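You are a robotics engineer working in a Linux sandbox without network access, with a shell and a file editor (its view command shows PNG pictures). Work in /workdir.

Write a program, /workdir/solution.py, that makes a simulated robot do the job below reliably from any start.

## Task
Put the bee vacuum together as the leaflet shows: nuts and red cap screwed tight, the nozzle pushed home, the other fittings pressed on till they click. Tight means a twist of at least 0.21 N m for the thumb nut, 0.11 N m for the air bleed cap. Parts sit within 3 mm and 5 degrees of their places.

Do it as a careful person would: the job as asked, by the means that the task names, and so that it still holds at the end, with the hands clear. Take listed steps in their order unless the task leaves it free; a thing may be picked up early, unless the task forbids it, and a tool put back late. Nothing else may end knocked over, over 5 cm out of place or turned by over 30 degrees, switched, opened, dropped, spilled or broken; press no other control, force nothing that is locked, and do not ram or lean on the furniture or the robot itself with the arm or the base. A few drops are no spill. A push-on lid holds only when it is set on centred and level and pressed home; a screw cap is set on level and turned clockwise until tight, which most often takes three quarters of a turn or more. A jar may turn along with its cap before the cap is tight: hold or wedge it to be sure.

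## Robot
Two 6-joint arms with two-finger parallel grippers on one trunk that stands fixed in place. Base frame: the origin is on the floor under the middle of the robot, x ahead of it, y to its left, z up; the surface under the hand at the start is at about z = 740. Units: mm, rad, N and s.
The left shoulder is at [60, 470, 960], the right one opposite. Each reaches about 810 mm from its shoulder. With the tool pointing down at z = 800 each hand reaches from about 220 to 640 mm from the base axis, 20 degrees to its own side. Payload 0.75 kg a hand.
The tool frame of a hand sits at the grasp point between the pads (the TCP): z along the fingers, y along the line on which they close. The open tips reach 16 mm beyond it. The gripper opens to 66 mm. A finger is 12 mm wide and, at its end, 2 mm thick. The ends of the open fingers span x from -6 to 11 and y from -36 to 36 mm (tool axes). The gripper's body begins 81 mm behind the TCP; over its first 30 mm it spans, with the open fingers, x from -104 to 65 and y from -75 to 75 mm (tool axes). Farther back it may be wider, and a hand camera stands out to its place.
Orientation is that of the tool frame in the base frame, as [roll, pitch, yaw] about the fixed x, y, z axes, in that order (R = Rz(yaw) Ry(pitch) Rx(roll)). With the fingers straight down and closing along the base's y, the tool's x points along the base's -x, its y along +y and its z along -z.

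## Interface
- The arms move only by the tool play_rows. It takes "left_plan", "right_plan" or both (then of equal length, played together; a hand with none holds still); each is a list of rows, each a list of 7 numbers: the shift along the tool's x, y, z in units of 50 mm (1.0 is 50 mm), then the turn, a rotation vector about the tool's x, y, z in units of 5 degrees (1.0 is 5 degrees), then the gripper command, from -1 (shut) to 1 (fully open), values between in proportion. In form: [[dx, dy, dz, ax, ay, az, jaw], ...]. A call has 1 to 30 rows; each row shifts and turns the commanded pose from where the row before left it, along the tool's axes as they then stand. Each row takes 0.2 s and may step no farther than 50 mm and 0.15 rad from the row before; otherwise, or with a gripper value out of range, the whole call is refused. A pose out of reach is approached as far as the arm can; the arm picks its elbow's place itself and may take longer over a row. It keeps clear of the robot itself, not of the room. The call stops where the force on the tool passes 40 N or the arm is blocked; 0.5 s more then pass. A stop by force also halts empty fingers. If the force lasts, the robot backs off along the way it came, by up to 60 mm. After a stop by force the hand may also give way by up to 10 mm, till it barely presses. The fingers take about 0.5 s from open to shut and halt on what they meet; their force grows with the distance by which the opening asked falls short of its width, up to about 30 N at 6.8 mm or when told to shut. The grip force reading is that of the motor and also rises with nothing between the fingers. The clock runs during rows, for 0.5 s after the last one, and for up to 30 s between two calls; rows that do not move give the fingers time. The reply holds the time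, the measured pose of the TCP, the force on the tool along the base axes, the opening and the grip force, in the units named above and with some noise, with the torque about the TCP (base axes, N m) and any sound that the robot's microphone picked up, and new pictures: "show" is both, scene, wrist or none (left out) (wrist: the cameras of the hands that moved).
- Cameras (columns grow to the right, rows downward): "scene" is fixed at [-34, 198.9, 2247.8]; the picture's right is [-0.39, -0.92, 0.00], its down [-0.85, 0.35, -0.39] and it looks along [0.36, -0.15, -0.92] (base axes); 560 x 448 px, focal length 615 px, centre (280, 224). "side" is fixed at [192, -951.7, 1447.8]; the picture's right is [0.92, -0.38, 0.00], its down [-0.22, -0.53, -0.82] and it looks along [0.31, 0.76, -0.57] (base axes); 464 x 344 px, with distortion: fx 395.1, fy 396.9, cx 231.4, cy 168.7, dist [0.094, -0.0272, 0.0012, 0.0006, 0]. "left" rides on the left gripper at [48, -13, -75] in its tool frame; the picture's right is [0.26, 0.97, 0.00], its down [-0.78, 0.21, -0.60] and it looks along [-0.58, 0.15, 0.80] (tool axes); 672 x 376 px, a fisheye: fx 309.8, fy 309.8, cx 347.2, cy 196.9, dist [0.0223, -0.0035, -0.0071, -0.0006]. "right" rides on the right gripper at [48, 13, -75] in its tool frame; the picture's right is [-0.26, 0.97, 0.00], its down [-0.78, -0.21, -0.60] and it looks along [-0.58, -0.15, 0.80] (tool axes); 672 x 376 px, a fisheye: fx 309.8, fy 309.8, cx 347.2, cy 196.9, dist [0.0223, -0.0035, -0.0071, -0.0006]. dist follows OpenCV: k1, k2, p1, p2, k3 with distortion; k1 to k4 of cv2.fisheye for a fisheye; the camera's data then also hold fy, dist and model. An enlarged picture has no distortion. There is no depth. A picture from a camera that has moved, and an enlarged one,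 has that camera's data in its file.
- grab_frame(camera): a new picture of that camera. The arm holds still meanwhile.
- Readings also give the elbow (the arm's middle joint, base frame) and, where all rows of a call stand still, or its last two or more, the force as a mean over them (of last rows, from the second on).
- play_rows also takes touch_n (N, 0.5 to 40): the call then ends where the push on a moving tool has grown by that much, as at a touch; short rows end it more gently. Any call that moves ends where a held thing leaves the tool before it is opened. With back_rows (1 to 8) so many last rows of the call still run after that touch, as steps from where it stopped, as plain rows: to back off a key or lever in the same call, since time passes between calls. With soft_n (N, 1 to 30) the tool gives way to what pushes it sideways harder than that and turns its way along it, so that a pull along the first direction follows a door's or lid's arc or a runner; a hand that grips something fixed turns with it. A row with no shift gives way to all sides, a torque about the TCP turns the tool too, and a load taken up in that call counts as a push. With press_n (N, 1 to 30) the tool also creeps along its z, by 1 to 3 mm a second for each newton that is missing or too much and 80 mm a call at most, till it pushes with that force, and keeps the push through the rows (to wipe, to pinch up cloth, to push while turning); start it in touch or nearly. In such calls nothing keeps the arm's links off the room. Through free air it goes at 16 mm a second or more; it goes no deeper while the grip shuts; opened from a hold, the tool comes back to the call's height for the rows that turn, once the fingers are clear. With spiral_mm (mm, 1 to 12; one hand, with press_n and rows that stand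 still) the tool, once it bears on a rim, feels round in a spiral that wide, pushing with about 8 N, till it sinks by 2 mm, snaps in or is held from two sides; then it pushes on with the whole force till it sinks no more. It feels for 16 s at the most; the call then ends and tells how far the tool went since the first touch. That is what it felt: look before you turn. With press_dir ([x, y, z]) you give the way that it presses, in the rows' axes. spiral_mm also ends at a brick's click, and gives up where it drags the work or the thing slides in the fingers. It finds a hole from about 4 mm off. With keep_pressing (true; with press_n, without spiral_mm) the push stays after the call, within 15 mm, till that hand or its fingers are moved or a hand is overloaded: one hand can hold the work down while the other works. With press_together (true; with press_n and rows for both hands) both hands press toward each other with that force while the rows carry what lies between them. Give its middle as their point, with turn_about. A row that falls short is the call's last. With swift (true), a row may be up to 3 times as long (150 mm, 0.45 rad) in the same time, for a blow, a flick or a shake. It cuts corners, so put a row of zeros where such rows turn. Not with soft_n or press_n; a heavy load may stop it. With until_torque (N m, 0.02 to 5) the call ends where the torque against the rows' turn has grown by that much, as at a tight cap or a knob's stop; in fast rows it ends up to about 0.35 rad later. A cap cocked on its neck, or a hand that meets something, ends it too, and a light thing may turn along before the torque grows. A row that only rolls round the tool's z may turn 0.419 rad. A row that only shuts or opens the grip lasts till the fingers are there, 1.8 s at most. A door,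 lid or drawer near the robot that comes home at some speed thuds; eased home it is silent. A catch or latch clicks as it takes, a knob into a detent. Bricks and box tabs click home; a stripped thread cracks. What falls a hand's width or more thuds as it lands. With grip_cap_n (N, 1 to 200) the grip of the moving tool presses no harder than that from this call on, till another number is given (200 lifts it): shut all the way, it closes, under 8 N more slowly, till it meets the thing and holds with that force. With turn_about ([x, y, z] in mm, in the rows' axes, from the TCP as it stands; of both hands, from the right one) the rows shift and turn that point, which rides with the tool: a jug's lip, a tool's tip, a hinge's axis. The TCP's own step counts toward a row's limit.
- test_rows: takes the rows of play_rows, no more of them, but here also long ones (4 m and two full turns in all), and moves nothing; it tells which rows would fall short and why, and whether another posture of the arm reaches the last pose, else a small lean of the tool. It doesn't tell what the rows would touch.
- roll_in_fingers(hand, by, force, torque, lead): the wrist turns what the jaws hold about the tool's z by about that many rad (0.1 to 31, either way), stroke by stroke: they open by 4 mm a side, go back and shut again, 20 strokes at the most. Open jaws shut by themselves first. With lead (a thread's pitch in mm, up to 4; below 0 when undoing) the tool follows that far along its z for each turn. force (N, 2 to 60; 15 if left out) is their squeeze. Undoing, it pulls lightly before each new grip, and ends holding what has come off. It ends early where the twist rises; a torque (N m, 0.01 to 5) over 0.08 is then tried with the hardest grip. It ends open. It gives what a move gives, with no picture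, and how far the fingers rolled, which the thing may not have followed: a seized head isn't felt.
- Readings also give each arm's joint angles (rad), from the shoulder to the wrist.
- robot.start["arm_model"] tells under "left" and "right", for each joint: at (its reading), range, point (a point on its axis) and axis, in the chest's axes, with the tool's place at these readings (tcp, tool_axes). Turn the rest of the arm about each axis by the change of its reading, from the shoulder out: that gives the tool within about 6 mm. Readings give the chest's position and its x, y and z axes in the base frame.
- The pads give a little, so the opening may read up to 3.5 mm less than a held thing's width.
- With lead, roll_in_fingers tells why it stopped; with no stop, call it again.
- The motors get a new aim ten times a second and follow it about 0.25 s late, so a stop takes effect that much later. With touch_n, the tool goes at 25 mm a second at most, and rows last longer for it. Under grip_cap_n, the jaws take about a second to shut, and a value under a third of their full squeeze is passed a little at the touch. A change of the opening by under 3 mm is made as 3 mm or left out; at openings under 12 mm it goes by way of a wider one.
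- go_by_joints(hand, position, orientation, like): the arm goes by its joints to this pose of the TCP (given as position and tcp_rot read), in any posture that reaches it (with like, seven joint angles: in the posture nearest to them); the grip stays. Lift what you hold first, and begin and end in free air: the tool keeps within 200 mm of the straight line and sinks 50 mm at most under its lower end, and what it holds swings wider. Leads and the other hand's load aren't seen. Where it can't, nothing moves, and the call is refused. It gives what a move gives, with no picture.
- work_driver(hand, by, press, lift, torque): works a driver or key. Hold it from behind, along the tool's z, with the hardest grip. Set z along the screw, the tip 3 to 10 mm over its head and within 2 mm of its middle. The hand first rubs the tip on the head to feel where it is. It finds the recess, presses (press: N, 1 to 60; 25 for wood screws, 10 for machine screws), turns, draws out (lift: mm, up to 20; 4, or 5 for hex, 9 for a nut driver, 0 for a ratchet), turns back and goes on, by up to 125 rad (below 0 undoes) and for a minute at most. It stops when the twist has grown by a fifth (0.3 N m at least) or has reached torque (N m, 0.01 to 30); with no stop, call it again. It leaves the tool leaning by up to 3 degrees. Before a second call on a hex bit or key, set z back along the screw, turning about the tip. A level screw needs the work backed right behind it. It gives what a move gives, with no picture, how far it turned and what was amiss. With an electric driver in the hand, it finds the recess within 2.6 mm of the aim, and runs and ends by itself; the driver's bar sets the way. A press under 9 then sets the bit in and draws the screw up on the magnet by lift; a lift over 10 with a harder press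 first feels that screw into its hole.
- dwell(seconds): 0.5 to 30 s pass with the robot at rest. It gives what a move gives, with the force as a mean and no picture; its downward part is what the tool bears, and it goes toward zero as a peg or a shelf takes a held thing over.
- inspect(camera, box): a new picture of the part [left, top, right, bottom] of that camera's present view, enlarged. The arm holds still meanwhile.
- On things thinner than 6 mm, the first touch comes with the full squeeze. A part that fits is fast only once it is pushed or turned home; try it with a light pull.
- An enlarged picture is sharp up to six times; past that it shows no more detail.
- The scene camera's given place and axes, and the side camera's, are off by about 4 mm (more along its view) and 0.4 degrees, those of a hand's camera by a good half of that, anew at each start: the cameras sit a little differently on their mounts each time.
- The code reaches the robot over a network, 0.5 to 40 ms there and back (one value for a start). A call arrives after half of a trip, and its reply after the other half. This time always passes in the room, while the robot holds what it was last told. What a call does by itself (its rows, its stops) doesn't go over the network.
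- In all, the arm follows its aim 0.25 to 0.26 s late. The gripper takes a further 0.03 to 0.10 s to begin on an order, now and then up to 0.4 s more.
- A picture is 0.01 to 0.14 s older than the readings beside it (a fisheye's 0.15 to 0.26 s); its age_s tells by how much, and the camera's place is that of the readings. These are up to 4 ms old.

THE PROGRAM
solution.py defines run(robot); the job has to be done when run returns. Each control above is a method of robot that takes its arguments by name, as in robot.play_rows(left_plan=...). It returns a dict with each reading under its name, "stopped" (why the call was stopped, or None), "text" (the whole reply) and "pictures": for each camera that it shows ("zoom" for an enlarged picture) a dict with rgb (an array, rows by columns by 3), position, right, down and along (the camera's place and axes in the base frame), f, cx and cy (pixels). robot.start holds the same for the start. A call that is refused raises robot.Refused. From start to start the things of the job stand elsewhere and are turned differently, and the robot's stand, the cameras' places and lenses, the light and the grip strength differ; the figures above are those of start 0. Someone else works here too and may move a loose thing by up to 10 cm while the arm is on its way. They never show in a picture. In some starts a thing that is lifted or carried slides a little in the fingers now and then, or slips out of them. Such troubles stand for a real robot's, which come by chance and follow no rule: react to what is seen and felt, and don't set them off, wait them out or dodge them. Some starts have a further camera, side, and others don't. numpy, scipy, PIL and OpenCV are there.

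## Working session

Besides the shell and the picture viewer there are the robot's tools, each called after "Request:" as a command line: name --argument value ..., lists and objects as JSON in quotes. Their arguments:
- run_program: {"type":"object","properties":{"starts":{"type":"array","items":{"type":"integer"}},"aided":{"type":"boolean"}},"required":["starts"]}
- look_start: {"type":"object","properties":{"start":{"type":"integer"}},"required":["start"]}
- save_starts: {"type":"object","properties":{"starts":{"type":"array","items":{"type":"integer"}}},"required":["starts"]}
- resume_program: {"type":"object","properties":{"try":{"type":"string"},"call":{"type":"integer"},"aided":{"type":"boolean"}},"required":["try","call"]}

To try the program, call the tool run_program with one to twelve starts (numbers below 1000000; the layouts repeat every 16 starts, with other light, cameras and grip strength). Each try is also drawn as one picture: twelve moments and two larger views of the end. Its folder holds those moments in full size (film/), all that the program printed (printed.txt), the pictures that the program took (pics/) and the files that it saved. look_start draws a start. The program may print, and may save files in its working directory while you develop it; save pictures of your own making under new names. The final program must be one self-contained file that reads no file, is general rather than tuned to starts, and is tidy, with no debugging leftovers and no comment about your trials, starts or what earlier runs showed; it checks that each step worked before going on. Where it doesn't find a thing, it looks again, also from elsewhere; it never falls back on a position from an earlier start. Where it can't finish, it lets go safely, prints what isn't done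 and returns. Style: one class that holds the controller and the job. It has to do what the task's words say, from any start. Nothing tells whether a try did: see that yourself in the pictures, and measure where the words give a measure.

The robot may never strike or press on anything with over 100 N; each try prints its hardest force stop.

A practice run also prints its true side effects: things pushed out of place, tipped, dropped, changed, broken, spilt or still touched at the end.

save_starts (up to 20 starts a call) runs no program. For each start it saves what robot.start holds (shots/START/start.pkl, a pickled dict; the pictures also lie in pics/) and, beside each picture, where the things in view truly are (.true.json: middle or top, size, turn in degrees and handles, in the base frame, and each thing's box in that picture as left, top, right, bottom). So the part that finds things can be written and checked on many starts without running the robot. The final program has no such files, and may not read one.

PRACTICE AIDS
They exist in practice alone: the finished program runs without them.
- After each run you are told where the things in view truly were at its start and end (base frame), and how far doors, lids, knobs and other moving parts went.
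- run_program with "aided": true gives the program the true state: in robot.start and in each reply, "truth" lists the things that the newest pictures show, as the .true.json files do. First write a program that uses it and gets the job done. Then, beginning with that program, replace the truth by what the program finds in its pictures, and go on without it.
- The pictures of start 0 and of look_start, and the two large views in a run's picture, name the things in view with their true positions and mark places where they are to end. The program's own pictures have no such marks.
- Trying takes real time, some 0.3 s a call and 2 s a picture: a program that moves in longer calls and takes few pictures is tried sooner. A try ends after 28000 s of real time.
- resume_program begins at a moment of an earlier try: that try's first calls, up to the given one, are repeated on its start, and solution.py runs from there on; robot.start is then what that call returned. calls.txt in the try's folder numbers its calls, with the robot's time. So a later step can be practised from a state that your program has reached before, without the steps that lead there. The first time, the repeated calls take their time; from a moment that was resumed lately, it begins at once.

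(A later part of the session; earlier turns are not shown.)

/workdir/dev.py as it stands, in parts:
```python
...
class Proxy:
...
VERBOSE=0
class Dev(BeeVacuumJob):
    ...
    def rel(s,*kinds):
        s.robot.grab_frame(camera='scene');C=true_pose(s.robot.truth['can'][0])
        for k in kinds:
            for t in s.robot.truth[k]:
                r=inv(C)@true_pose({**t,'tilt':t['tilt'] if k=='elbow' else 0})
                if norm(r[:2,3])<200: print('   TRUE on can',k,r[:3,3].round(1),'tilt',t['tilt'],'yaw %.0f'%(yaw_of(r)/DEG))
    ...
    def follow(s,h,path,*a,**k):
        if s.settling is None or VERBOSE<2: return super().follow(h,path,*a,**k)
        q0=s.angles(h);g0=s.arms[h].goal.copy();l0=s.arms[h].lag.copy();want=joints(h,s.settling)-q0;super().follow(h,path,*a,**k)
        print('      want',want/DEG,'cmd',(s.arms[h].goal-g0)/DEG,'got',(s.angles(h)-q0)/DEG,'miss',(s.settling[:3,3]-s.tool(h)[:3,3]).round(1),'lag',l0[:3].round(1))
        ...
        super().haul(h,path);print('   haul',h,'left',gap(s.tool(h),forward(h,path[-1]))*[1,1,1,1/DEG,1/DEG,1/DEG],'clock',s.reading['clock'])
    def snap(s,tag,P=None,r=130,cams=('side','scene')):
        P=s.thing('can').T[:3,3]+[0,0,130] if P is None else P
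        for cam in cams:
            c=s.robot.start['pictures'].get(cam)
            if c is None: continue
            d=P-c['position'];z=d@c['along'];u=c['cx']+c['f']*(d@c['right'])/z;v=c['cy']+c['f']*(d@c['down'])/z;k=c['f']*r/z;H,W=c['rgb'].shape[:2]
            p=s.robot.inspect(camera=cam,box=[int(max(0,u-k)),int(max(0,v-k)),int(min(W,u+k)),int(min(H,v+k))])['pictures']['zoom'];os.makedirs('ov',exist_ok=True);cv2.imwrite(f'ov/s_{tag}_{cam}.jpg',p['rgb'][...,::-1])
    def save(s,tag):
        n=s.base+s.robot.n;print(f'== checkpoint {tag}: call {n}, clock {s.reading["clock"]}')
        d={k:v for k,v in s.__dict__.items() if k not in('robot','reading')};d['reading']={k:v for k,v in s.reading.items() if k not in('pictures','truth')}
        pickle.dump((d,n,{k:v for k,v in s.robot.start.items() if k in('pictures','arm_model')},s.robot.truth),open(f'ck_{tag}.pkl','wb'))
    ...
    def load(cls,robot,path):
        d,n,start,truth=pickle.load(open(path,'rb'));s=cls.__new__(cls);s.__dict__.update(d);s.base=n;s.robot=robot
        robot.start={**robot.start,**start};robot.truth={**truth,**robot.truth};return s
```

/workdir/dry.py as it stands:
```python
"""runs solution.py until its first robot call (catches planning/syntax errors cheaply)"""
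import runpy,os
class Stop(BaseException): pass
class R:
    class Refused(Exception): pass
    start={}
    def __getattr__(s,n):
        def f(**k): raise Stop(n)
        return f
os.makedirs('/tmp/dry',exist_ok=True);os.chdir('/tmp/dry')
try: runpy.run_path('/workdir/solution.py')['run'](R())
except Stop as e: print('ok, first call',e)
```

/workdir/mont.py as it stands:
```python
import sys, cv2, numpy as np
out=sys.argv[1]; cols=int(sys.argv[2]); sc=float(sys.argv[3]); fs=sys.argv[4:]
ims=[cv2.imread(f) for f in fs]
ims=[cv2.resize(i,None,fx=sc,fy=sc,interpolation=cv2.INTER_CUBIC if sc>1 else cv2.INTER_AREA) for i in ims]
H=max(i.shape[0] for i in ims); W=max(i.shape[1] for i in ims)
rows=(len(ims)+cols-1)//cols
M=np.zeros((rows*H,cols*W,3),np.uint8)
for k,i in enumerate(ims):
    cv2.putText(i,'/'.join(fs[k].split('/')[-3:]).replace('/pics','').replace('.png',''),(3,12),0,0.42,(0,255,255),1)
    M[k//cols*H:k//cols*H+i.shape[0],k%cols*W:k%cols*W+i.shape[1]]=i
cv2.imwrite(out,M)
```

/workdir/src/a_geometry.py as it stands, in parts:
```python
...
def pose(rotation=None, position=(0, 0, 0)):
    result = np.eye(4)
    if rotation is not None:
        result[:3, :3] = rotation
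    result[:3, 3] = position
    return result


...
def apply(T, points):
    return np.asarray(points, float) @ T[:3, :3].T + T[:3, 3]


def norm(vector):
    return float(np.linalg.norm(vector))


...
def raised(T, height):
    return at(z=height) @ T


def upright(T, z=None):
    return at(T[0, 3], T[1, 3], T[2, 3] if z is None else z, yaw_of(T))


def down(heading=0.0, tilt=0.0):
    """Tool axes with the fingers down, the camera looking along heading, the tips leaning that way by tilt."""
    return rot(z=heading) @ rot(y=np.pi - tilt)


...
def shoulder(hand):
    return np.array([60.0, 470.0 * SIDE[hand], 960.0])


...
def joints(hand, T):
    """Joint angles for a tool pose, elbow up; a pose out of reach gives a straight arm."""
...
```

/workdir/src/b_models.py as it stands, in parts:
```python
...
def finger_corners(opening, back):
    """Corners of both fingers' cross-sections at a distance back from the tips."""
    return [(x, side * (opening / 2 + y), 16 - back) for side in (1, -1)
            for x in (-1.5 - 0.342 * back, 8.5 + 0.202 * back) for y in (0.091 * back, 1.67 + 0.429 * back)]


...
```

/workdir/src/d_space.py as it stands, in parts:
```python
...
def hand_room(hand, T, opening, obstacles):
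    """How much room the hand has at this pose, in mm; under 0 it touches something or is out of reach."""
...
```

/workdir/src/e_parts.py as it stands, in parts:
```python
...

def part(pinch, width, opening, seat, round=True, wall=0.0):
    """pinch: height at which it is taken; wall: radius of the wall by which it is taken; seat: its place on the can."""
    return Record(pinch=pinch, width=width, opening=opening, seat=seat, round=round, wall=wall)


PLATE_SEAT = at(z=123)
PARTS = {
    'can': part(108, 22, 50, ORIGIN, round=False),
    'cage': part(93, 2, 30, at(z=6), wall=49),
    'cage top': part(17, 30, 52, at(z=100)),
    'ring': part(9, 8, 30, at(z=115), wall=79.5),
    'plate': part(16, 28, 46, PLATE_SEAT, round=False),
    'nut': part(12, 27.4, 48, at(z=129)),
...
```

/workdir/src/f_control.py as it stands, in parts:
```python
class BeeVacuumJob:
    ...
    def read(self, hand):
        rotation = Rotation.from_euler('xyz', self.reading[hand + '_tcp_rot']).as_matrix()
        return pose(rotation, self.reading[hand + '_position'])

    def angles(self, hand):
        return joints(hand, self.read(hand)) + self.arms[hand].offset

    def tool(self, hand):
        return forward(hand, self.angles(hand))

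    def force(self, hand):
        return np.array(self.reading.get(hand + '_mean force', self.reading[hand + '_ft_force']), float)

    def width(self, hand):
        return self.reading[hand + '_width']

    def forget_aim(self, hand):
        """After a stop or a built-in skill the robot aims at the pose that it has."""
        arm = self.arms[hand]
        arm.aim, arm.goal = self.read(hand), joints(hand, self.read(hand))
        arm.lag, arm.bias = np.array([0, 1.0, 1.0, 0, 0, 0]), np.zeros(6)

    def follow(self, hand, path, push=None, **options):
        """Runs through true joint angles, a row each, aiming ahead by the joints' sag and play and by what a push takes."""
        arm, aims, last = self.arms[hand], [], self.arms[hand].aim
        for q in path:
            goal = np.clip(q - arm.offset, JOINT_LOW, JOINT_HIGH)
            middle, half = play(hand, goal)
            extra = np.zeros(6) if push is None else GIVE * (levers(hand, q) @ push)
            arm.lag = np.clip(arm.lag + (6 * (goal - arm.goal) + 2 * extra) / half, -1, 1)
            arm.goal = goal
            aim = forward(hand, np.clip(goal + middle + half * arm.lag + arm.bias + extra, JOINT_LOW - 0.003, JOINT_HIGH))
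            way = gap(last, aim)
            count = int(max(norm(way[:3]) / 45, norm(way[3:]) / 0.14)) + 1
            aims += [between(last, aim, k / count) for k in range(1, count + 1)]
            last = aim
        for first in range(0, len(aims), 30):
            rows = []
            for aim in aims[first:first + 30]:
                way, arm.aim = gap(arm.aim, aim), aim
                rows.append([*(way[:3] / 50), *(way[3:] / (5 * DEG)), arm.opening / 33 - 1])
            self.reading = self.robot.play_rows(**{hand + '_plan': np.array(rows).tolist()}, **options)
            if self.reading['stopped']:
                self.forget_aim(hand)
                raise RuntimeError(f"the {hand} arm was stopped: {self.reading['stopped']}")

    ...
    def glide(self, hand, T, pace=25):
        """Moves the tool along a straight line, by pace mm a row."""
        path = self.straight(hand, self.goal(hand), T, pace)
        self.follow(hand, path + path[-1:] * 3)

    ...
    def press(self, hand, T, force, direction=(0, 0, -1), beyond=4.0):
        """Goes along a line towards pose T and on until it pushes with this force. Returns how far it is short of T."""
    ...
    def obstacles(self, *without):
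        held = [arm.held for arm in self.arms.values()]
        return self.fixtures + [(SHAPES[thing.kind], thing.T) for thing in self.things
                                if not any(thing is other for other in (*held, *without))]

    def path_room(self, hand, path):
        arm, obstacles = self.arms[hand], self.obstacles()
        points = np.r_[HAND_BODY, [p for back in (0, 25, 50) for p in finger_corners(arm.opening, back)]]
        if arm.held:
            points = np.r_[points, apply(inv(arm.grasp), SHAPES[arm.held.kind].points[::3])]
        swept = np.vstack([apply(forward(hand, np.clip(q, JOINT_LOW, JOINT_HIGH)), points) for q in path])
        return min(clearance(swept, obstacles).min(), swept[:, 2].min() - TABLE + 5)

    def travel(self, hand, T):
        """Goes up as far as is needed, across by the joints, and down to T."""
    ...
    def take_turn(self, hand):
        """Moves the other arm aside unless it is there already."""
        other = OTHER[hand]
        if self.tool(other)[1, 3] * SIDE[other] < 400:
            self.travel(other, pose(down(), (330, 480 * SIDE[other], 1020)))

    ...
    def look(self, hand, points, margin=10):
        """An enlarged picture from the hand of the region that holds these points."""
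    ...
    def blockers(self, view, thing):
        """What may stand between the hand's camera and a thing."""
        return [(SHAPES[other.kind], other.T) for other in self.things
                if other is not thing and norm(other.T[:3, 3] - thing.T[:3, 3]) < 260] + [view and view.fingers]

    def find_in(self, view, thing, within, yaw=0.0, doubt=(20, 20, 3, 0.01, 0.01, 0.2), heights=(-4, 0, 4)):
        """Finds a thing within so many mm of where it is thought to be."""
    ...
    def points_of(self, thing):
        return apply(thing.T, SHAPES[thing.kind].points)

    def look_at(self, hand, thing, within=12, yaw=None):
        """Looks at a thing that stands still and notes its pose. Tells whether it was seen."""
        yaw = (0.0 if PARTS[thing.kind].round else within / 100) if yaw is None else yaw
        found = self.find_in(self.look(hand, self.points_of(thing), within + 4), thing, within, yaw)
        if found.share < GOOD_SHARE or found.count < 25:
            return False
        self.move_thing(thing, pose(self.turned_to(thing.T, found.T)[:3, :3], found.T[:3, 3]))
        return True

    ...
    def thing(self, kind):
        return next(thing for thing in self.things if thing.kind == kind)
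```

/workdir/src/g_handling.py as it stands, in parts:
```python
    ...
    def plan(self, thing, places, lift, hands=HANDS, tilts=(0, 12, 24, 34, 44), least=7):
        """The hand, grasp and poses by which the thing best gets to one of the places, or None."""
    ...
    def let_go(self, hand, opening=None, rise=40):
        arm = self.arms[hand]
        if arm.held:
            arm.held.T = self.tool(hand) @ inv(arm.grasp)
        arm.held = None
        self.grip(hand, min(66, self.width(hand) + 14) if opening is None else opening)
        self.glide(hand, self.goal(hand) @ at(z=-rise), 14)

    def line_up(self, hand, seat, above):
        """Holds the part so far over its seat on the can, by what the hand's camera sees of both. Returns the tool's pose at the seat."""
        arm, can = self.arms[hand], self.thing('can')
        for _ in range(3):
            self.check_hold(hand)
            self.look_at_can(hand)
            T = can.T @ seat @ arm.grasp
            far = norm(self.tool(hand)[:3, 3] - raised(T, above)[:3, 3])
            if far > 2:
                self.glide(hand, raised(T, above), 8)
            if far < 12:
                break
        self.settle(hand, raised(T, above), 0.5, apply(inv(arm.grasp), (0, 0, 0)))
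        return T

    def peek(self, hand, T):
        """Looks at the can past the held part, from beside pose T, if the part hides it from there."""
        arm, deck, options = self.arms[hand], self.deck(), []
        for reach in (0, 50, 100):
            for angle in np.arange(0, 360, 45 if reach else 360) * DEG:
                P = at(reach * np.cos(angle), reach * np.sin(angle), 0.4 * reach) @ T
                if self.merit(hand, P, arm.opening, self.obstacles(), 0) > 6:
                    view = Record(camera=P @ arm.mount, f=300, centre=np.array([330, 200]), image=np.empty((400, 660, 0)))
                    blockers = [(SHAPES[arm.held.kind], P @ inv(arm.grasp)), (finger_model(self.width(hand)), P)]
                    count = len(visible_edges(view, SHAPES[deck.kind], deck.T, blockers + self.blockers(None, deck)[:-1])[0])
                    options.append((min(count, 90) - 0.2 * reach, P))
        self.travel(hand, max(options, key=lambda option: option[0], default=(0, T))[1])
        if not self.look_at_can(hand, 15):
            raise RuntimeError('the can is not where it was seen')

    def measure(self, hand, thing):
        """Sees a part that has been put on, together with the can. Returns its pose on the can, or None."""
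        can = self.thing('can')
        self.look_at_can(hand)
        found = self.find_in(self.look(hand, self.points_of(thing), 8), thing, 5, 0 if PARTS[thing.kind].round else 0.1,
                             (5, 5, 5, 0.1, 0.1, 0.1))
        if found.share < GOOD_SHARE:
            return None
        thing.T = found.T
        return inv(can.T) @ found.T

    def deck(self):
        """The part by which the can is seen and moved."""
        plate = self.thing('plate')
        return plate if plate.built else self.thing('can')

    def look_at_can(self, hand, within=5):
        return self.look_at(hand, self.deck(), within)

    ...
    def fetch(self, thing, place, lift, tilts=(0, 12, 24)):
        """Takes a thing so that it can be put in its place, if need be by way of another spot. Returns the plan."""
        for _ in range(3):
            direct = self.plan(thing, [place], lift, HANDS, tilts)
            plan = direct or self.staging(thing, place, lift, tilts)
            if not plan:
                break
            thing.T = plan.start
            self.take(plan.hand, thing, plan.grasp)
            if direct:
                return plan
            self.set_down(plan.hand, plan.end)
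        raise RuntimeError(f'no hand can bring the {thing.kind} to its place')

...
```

View /workdir/v/a.png

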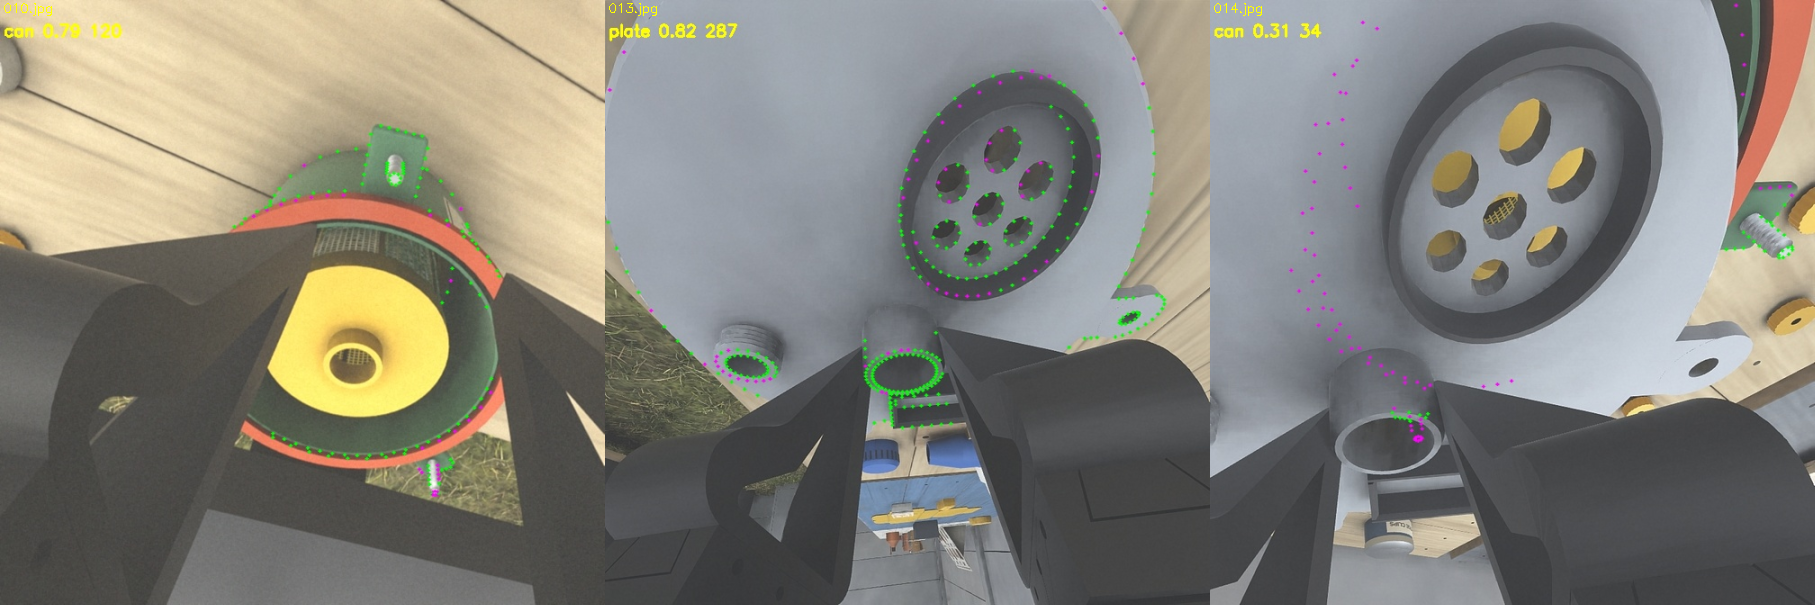

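```bash
cd /workdir; python3 - <<'EOF'
p='src/g_handling.py';s=open(p).read()
a=s.index("    def peek(");b=s.index("    def measure(")
s=s[:a]+s[b:]
s=s.replace("""            thing.T = plan.start
""","""            if direct and PARTS[thing.kind].wide:
                self.sight_can(plan.hand, raised(plan.end @ plan.grasp, max(lift, 70)))
                plan.end = self.thing('can').T @ inv(before) @ plan.end
            thing.T = plan.start
""")
s=s.replace("""        for _ in range(3):
            direct = self.plan(""","""        before = self.thing('can').T
        for _ in range(3):
            direct = self.plan(""")
s=s.replace("""    def deck(self):""","""    def sight_can(self, hand, T):
        \"\"\"Looks at the can with the empty hand from where it will bring a part that hides the can.\"\"\"
        self.take_turn(hand)
        self.arms[hand].opening = 66
        self.travel(hand, T)
        if not self.look_at_can(hand, 25):
            raise RuntimeError('the can is not where it was seen')

    def deck(self):""")
open(p,'w').write(s)
p='src/f_control.py';s=open(p).read()
s=s.replace("+ [view and view.fingers]","+ [view.fingers]")
s=s.replace("""            if self.reading['stopped']:
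                self.forget_aim(hand)""","""            if arm.held:
                arm.held.T = self.tool(hand) @ inv(arm.grasp)
            if self.reading['stopped']:
                self.forget_aim(hand)""")
s=s.replace("""        found = self.find_in(self.look(hand, self.points_of(thing), within + 4), thing, within, yaw)
""","""        doubt = (within / 2, within / 2, min(3, within / 2), 0.006, 0.006, max(yaw / 2, 0.01))
        found = self.find_in(self.look(hand, self.points_of(thing), within + 4), thing, within, yaw, doubt)
""")
open(p,'w').write(s)
p='src/e_parts.py';s=open(p).read()
s=s.replace("round=True, wall=0.0):","round=True, wall=0.0, wide=False):").replace("round=round, wall=wall)","round=round, wall=wall, wide=wide)")
s=s.replace("wall=49)","wall=49, wide=True)").replace("wall=79.5)","wall=79.5, wide=True)").replace("PLATE_SEAT, round=False)","PLATE_SEAT, round=False, wide=True)")
open(p,'w').write(s)
EOF
cat > solution.py <<'EOF'
exec(open('/workdir/dev.py').read())
def run(robot):
    global VERBOSE
    s=Dev.load(Proxy(robot),'/workdir/runs/023_start4/ck_left.pkl');VERBOSE=1
    can=s.thing('can')
    nuts=sorted([t for t in s.things if t.kind=='nut'],key=lambda t:-t.T[1,3])
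    for kind,entry in(('plate',14),):
        th=s.thing(kind);seat=PARTS[kind].seat
        p=s.fetch(th,can.T@seat,entry+22);h=p.hand;seat=inv(can.T)@p.end
        s.travel(h,raised(can.T@seat@s.arms[h].grasp,entry+10))
        T=s.line_up(h,seat,entry+3);print(s.angles(h));s.save('plateover')
        print('short',s.press(h,T,6,beyond=5))
        s.let_go(h,s.width(h)+8,80);s.measure(h,th);th.built=True;s.rel(kind,'ring');s.save(kind)
    can.T=upright(s.thing('plate').T@inv(PLATE_SEAT));VERBOSE=1
    th=nuts[0];seat=LUGS[1]@PARTS['nut'].seat;entry=8
    p=s.fetch(th,can.T@seat,entry+22,(0,));h=p.hand;seat=inv(can.T)@p.end
    s.travel(h,raised(p.end@s.arms[h].grasp,entry+22))
    T=s.line_up(h,seat,entry+3);s.snap('nut1',T[:3,3],50);print(s.angles(h));s.save('nutover')
    print('short',s.press(h,T,4,beyond=3));s.snap('nut2',T[:3,3],50);s.save('nuton')
    r=s.robot.roll_in_fingers(hand=h,by=6.0,force=15,torque=0.25,lead=1.0);s.reading=r;s.forget_aim(h)
    print(s.tool(h)[:3,3]-T[:3,3],s.angles(h),s.width(h));s.snap('nut3',T[:3,3],50);s.rel('nut');s.save('nut')
EOF
python3 dry.py
```

```text
ok, first call play_rows
```

Request:
resume_program --try "023_start4" --call 308 --aided true

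```text
start 4: the program ran to its end; ended at 570 s after 70 calls; force stops 0; side effects: bv can is still touched; picture: runs/024_start4/film.png
truly, at the start (base frame, mm): vacuum can middle [392.0, -127.0, 808.0], turned -173.0 degrees; mesh catch cage middle [659.0, 71.0, 790.0], turned -175.0 degrees; seal ring middle [392.0, 157.0, 744.0], turned -83.0 degrees; vacuum top plate middle [388.0, -362.0, 753.0], turned -87.0 degrees; fan filter middle [411.0, 303.0, 749.0], turned 109.0 degrees; suction nozzle middle [450.0, -534.0, 765.0], turned -90.0 degrees; catch cage top middle [570.0, 236.0, 751.0], turned -72.0 degrees; thumb nut middle [527.0, 50.0, 748.0], turned 92.0 degrees; thumb nut middle [456.0, 396.0, 748.0], turned -51.0 degrees; thumb nut middle [268.0, 64.0, 748.0], turned -101.0 degrees; air bleed cap middle [554.0, 350.0, 748.0], turned -16.0 degrees; fan motor middle [684.0, -578.0, 777.0], turned 127.0 degrees; exhaust muffler middle [356.0, -574.0, 753.0], turned -10.0 degrees; battery pack middle [583.0, -134.0, 765.0], turned -6.0 degrees; inlet elbow middle [524.0, -667.0, 761.0], turned 33.0 degrees
truly, at the end (base frame, mm): vacuum can middle [376.0, 73.0, 808.0], turned 32.0 degrees; mesh catch cage middle [381.0, 62.0, 796.0], turned -38.0 degrees; seal ring middle [384.0, 62.0, 859.0], turned 107.0 degrees; vacuum top plate middle [375.0, 73.0, 876.0], turned 32.0 degrees; fan filter middle [411.0, 303.0, 749.0], turned 109.0 degrees; suction nozzle middle [450.0, -534.0, 765.0], turned -90.0 degrees; catch cage top middle [381.0, 62.0, 851.0], turned 73.0 degrees; thumb nut middle [325.0, 396.0, 748.0], turned 30.0 degrees; thumb nut middle [363.0, -57.0, 748.0], turned 78.0 degrees; thumb nut middle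 [287.0, 297.0, 748.0], turned 30.0 degrees; air bleed cap middle [554.0, 350.0, 748.0], turned -16.0 degrees; fan motor middle [684.0, -578.0, 777.0], turned 127.0 degrees; exhaust muffler middle [356.0, -574.0, 753.0], turned -10.0 degrees; battery pack middle [583.0, -134.0, 765.0], turned -6.0 degrees; inlet elbow middle [524.0, -667.0, 761.0], turned 33.0 degrees
at [ 378.24 -359.49] tilt 24 clock 459.3
    fit ov001 plate 0.90 n395 [ 378.5 -359.9  738.9] lean 0.1
    fit ov002 plate 0.85 n345 [ 378.4 -359.8  738.8] lean 0.1
    settle 0 left 1.23
    settle 0 left 0.76
    fit ov003 plate 0.82 n287 [ 376.  -361.   760.6] lean 0.8
   width 28.9 grasp off [-0.67 -0.07 -0.53  0.06  0.39  0.67]
    fit ov004 plate 0.83 n292 [385.   65.7 881.4] lean 0.7
    fit ov005 can 0.00 n0 [387.5  66.1 740.5] lean 0.0
    settle 5 left 0.45
[ 1.05  0.78  0.92 -0.1   1.05  0.26]
== checkpoint plateover: call 331, clock 489.7
     press d -12.7 push 0 felt 1.4 side [0.8 1.7] [-0. -0.]
     press d -12.2 push 0 felt 0.6 side [0.8 1.4] [1. 2.]
     press d -6.8 push 4 felt 2.4 side [ 0.6 -0.5] [2. 3.]
     press d -2.3 push 4 felt 3.0 side [0.2 0. ] [2. 3.]
     press d 1.5 push 4 felt 5.2 side [ 0.4 -0.3] [1. 1.]
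     press d 2.3 push 4 felt 12.1 side [ 0.6 -0.2] [ 0. -0.]
     press d 2.3 push 4 felt 10.6 side [ 0.6 -0.2] [-1. -2.]
short -2.3471482540320494
    fit ov006 can 0.75 n24 [387.6  67.3 739.2] lean 0.0
    fit ov007 plate 0.88 n345 [387.5  66.1 861.4] lean 0.3
   measured plate (array([  0.05,   0.08, 120.86]), 'lean 0.3')
   TRUE on can plate [ -0.8   0.5 122.8] tilt 0 yaw 0
   TRUE on can ring [  0.7  -0.1 115. ] tilt 0 yaw 74
== checkpoint plate: call 344, clock 501.4
 take nut left at [458.94 402.09] tilt 0 clock 501.4
    fit ov008 nut 0.69 n63 [458.1 398.6 742.3] lean 0.0
    fit ov009 nut 0.54 n50 [458.1 398.4 741.3] lean 0.1
    settle 1 left 0.99
    settle 0 left 0.32
    fit ov010 nut 0.51 n37 [459.6 398.8 765.3] lean 0.9
   width 26.6 grasp off [ 0.3   0.45  0.13  0.75 -0.23 -0.2 ]
    fit ov011 nut 0.56 n40 [332.2  -8.3 896.7] lean 1.0
    fit ov012 plate 0.77 n179 [389.   67.4 862.5] lean 0.5
    fit ov013 nut 0.56 n40 [335.3  -7.3 881.6] lean 1.7
    fit ov014 plate 0.78 n163 [389.1  67.3 862.5] lean 0.5
    settle 3 left 0.50
[-1.06  0.78  0.9  -0.01  1.46  0.9 ]
== checkpoint nutover: call 368, clock 538.0
     press d -9.8 push 0 felt 4.2 side [0.3 0.1] [ 3. -6.]
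     press d -9.8 push 0 felt 1.1 side [0.2 0.2] [ 2. -2.]
     press d -9.8 push 2 felt 6.8 side [0.  0.3] [ 4. -4.]
short 9.820279359405617
== checkpoint nuton: call 374, clock 541.7
  [67 roll_in_fingers] heard: thud | fingers rolled: 1.745 | strokes: 2 | stopped: the grip shut on nothing
[-1.54  0.25  2.66] [-1.06  0.77  0.94 -0.01  1.42 -0.5 ] 0.0
   TRUE on can nut [-79.9 -89.9   0. ] tilt 0 yaw 46
== checkpoint nut: call 378, clock 570.0
```

```bash
cd /workdir; cut -c1-220 runs/024_start4/printed.txt | head -30
```

```text
    fit ov000 can 0.75 n103 [387.5  66.1 740.5] lean 0.2
 take plate right at [ 378.24 -359.49] tilt 24 clock 459.3
    fit ov001 plate 0.90 n395 [ 378.5 -359.9  738.9] lean 0.1
    fit ov002 plate 0.85 n345 [ 378.4 -359.8  738.8] lean 0.1
    settle 0 left 1.23
    settle 0 left 0.76
    fit ov003 plate 0.82 n287 [ 376.  -361.   760.6] lean 0.8
   width 28.9 grasp off [-0.67 -0.07 -0.53  0.06  0.39  0.67]
    fit ov004 plate 0.83 n292 [385.   65.7 881.4] lean 0.7
    fit ov005 can 0.00 n0 [387.5  66.1 740.5] lean 0.0
    settle 5 left 0.45
[ 1.05  0.78  0.92 -0.1   1.05  0.26]
== checkpoint plateover: call 331, clock 489.7
     press d -12.7 push 0 felt 1.4 side [0.8 1.7] [-0. -0.]
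     press d -12.2 push 0 felt 0.6 side [0.8 1.4] [1. 2.]
     press d -6.8 push 4 felt 2.4 side [ 0.6 -0.5] [2. 3.]
     press d -2.3 push 4 felt 3.0 side [0.2 0. ] [2. 3.]
     press d 1.5 push 4 felt 5.2 side [ 0.4 -0.3] [1. 1.]
     press d 2.3 push 4 felt 12.1 side [ 0.6 -0.2] [ 0. -0.]
     press d 2.3 push 4 felt 10.6 side [ 0.6 -0.2] [-1. -2.]
short -2.3471482540320494
    fit ov006 can 0.75 n24 [387.6  67.3 739.2] lean 0.0
    fit ov007 plate 0.88 n345 [387.5  66.1 861.4] lean 0.3
   measured plate (array([  0.05,   0.08, 120.86]), 'lean 0.3')
   TRUE on can plate [ -0.8   0.5 122.8] tilt 0 yaw 0
   TRUE on can ring [  0.7  -0.1 115. ] tilt 0 yaw 74
== checkpoint plate: call 344, clock 501.4
 take nut left at [458.94 402.09] tilt 0 clock 501.4
    fit ov008 nut 0.69 n63 [458.1 398.6 742.3] lean 0.0
    fit ov009 nut 0.54 n50 [458.1 398.4 741.3] lean 0.1
```

```bash
cd /workdir/runs/024_start4/ov; python3 ../../../mont.py ../../../v/a.png 4 0.7 008.jpg 009.jpg 013.jpg 014.jpg s_nut1_side.jpg s_nut2_side.jpg s_nut3_side.jpg s_nut2_scene.jpg; python3 -c "
import cv2;i=cv2.imread('/workdir/v/a.png');cv2.imwrite('/workdir/v/a.png',i[:790])"
```

```text
(no output)
```

View /workdir/v/a.png

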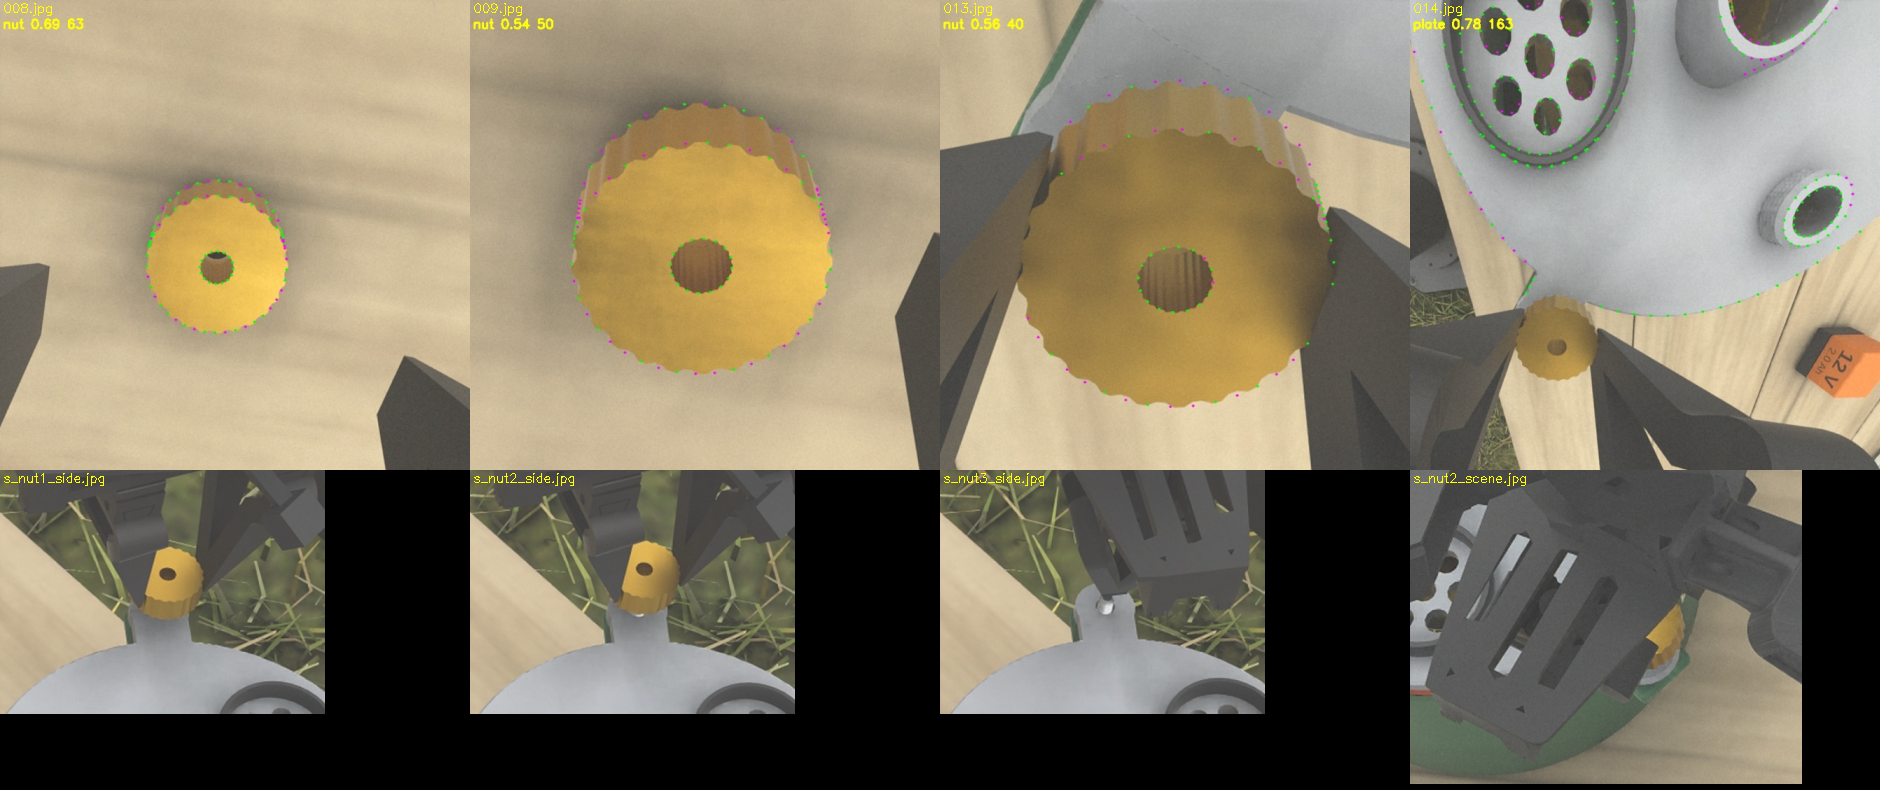

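```bash
cd /workdir
python3 - <<'EOF'
p='dev.py';s=open(p).read()
s=s.replace("    def snap(s","""    def observe(s,h,P,dist=190,pitch=12,turn=0):
        az=np.arctan2(*(P-shoulder(h))[1::-1])+turn*DEG;R=down(az,(90-36-pitch)*DEG);cam=s.arms[h].mount
        d=R@cam[:3,2];T=pose(R,P-dist*d-R@cam[:3,3]);print('observe room',hand_room(h,T,66,s.obstacles()));s.arms[h].opening=66;s.travel(h,T)
    def shot(s,h,P,tag,r=25):
        v=s.look(h,P+r*np.r_[np.eye(3),-np.eye(3)],0);os.makedirs('ov',exist_ok=True);cv2.imwrite(f'ov/o_{tag}.jpg',v.rgb[...,::-1]);return v
    def snap(s""",1)
open(p,'w').write(s)
EOF
cat > solution.py <<'EOF'
exec(open('/workdir/dev.py').read())
def run(robot):
    global VERBOSE
    s=Dev.load(Proxy(robot),'/workdir/runs/024_start4/ck_nutover.pkl');VERBOSE=1
    can=s.thing('can');h='left';a=s.arms[h];P=apply(can.T@LUGS[1],(0,0,138))
    s.observe('right',P,200,8);s.shot('right',P,'0');s.rel('nut');s.save('obs')
    seat=inv(can.T)@a.held.T;seat=upright(seat);seat[:3,3]=apply(LUGS[1],(0,0,129));T=can.T@seat@a.grasp
    for k,z in enumerate((10,8,6,4)):
        s.follow(h,[joints(h,raised(T,z))]*3);print(z,s.tool(h)[:3,3]-T[:3,3],s.force(h));s.shot('right',P,str(k+1));s.rel('nut')
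EOF
python3 dry.py
```

```text
observe room -100.0
ok, first call play_rows
```

Request:
resume_program --try "024_start4" --call 368 --aided true

```text
start 4: the program crashed; ended at 543 s after 1 calls; force stops 1, the hardest at 40 N; side effects: bv nut2 is still touched; picture: runs/025_start4/film.png
truly, at the start (base frame, mm): vacuum can middle [392.0, -127.0, 808.0], turned -173.0 degrees; mesh catch cage middle [659.0, 71.0, 790.0], turned -175.0 degrees; seal ring middle [392.0, 157.0, 744.0], turned -83.0 degrees; vacuum top plate middle [388.0, -362.0, 753.0], turned -87.0 degrees; fan filter middle [411.0, 303.0, 749.0], turned 109.0 degrees; suction nozzle middle [450.0, -534.0, 765.0], turned -90.0 degrees; catch cage top middle [570.0, 236.0, 751.0], turned -72.0 degrees; thumb nut middle [527.0, 50.0, 748.0], turned 92.0 degrees; thumb nut middle [456.0, 396.0, 748.0], turned -51.0 degrees; thumb nut middle [268.0, 64.0, 748.0], turned -101.0 degrees; air bleed cap middle [554.0, 350.0, 748.0], turned -16.0 degrees; fan motor middle [684.0, -578.0, 777.0], turned 127.0 degrees; exhaust muffler middle [356.0, -574.0, 753.0], turned -10.0 degrees; battery pack middle [583.0, -134.0, 765.0], turned -6.0 degrees; inlet elbow middle [524.0, -667.0, 761.0], turned 33.0 degrees
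truly, at the end (base frame, mm): vacuum can middle [379.0, 73.0, 808.0], turned 32.0 degrees; mesh catch cage middle [384.0, 61.0, 796.0], turned -38.0 degrees; seal ring middle [387.0, 62.0, 859.0], turned 107.0 degrees; vacuum top plate middle [378.0, 73.0, 876.0], turned 32.0 degrees; fan filter middle [411.0, 303.0, 749.0], turned 109.0 degrees; suction nozzle middle [450.0, -534.0, 765.0], turned -90.0 degrees; catch cage top middle [384.0, 61.0, 851.0], turned 72.0 degrees; thumb nut middle [325.0, 396.0, 748.0], turned 30.0 degrees; thumb nut middle [335.0, -5.0, 887.0], turned -162.0 degrees; thumb nut middle [287.0, 297.0, 748.0], turned 30.0 degrees; air bleed cap middle [554.0, 350.0, 748.0], turned -16.0 degrees; fan motor middle [684.0, -578.0, 777.0], turned 127.0 degrees; exhaust muffler middle [356.0, -574.0, 753.0], turned -10.0 degrees; battery pack middle [583.0, -134.0, 765.0], turned -6.0 degrees; inlet elbow middle [524.0, -667.0, 761.0], turned 33.0 degrees
observe room -100.0
  [1 play_rows] stops so far: 1, the hardest at 40 N | stopped in row 21 (left hand): the force on the tool passed its limit at 40 N (the readings are from after the stop); the commanded pose is now the measured one
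Traceback (most recent call last):
  File "solution.py", line 6, in run
    s.observe('right',P,200,8);s.shot('right',P,'0');s.rel('nut');s.save('obs')
    ~~~~~~~~~^^^^^^^^^^^^^^^^^
  File "<string>", line 92, in observe
  File "/workdir/job.py", line 739, in travel
  File "<string>", line 85, in follow
  File "/workdir/job.py", line 634, in follow
RuntimeError: the right arm was stopped: stopped in row 21 (left hand): the force on the tool passed its limit at 40 N (the readings are from after the stop); the commanded pose is now the measured one
```

```bash
cd /workdir/runs/025_start4/ov; python3 ../../../mont.py ../../../v/a.png 3 0.8 o_0.jpg o_2.jpg o_4.jpg
```

```text
bash: cd: /workdir/runs/025_start4/ov: No such file or directory
python3.13: can't open file '/workdir/../../../mont.py': [Errno 2] No such file or directory
```

View /workdir/v/a.png

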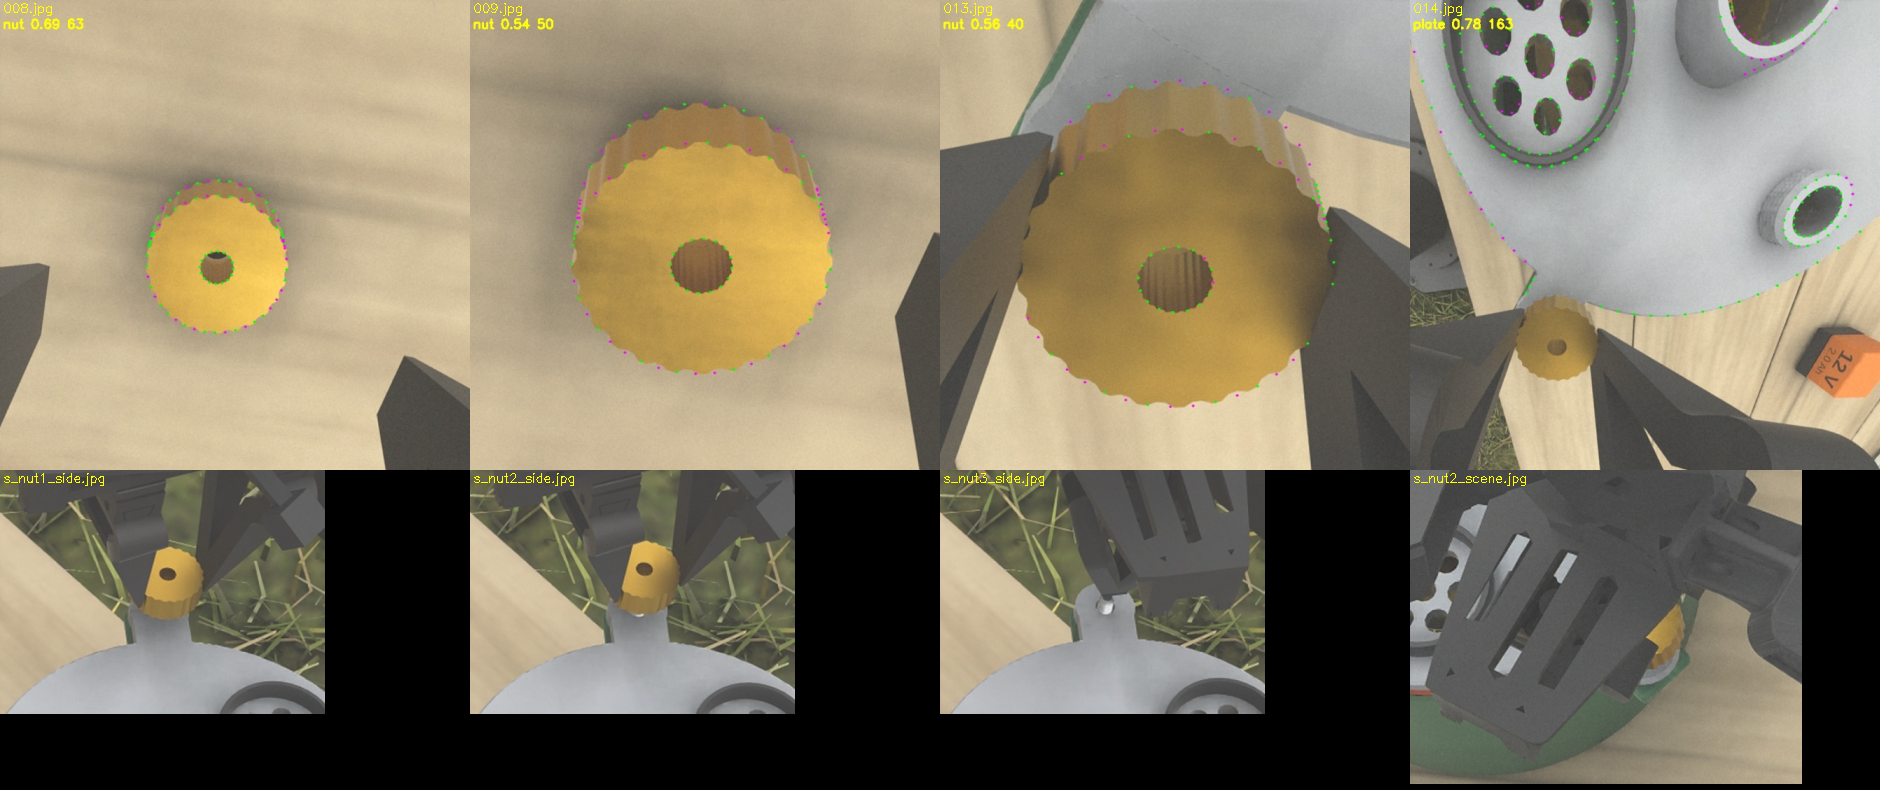

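```bash
cd /workdir
python3 - <<'EOF'
p='dev.py';s=open(p).read()
a=s.index("    def observe(");b=s.index("    def shot(")
s=s[:a]+'''    def observe(s,h,P,pitch=10,turns=range(-90,91,15),dists=(220,260,300,340)):
        o=OTHER[h];pts=np.r_[HAND_BODY,[p for b in(0,25,50) for p in finger_corners(66,b)]];O=apply(s.tool(o),pts);best=[]
        for dist in dists:
            for turn in turns:
                az=np.arctan2(*(P-shoulder(h))[1::-1])+turn*DEG;R=down(az,(90-36-pitch)*DEG);cam=s.arms[h].mount
                d=R@cam[:3,2];T=pose(R,P-dist*d-R@cam[:3,3]);gapo=np.linalg.norm(apply(T,pts)[:,None]-O,axis=2).min()
                if hand_room(h,T,66,s.obstacles())>15 and gapo>70: best.append((dist+abs(turn)/3,dist,turn,gapo,T))
        _,dist,turn,g,T=min(best,key=lambda b:b[0]);print('observe',dist,turn,g);s.arms[h].opening=66
        s.travel(h,T@at(z=-60));s.glide(h,T)
'''+s[b:]
open(p,'w').write(s)
EOF
sed -i "s/s.observe('right',P,200,8)/s.observe('right',P,8)/" solution.py; python3 dry.py
```

```text
observe 260 -30 79.62125890949532
ok, first call play_rows
```

Request:
resume_program --try "024_start4" --call 368 --aided true

```text
start 4: the program ran to its end; ended at 552 s after 16 calls; force stops 0; side effects: bv nut2 is still touched; picture: runs/026_start4/film.png
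truly, at the start (base frame, mm): vacuum can middle [392.0, -127.0, 808.0], turned -173.0 degrees; mesh catch cage middle [659.0, 71.0, 790.0], turned -175.0 degrees; seal ring middle [392.0, 157.0, 744.0], turned -83.0 degrees; vacuum top plate middle [388.0, -362.0, 753.0], turned -87.0 degrees; fan filter middle [411.0, 303.0, 749.0], turned 109.0 degrees; suction nozzle middle [450.0, -534.0, 765.0], turned -90.0 degrees; catch cage top middle [570.0, 236.0, 751.0], turned -72.0 degrees; thumb nut middle [527.0, 50.0, 748.0], turned 92.0 degrees; thumb nut middle [456.0, 396.0, 748.0], turned -51.0 degrees; thumb nut middle [268.0, 64.0, 748.0], turned -101.0 degrees; air bleed cap middle [554.0, 350.0, 748.0], turned -16.0 degrees; fan motor middle [684.0, -578.0, 777.0], turned 127.0 degrees; exhaust muffler middle [356.0, -574.0, 753.0], turned -10.0 degrees; battery pack middle [583.0, -134.0, 765.0], turned -6.0 degrees; inlet elbow middle [524.0, -667.0, 761.0], turned 33.0 degrees
truly, at the end (base frame, mm): vacuum can middle [378.0, 72.0, 808.0], turned 31.0 degrees; mesh catch cage middle [383.0, 61.0, 796.0], turned -39.0 degrees; seal ring middle [385.0, 61.0, 859.0], turned 106.0 degrees; vacuum top plate middle [377.0, 73.0, 876.0], turned 31.0 degrees; fan filter middle [411.0, 303.0, 749.0], turned 109.0 degrees; suction nozzle middle [450.0, -534.0, 765.0], turned -90.0 degrees; catch cage top middle [383.0, 61.0, 851.0], turned 71.0 degrees; thumb nut middle [325.0, 396.0, 748.0], turned 30.0 degrees; thumb nut middle [324.0, -15.0, 883.0], turned -150.0 degrees; thumb nut middle [287.0, 297.0, 748.0], turned 30.0 degrees; air bleed cap middle [554.0, 350.0, 748.0], turned -16.0 degrees; fan motor middle [684.0, -578.0, 777.0], turned 127.0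 degrees; exhaust muffler middle [356.0, -574.0, 753.0], turned -10.0 degrees; battery pack middle [583.0, -134.0, 765.0], turned -6.0 degrees; inlet elbow middle [524.0, -667.0, 761.0], turned 33.0 degrees
observe 260 -30 79.62125890949532
   TRUE on can nut [-93.3 -32.  138. ] tilt 3 yaw 172
== checkpoint obs: call 372, clock 547.1
10 [-0.84  1.09 11.7 ] [ 2.68 -4.38 -0.34]
   TRUE on can nut [-92.7 -31.1 137. ] tilt 3 yaw 172
8 [-0.73  1.07 11.25] [ 2.19 -3.27  0.31]
   TRUE on can nut [-92.4 -32.5 136. ] tilt 2 yaw 178
6 [-0.54  0.98 10.25] [-0.02  0.46 -1.14]
   TRUE on can nut [-91.1 -33.3 135. ] tilt 0 yaw 179
4 [-0.55  0.87 10.16] [-0.47  0.96  7.03]
   TRUE on can nut [-91.1 -33.3 135. ] tilt 0 yaw 179
```

```bash
cd /workdir/runs/026_start4/ov && python3 ../../../mont.py ../../../v/a.png 3 0.8 o_0.jpg o_2.jpg o_4.jpg
```

```text
(no output)
```

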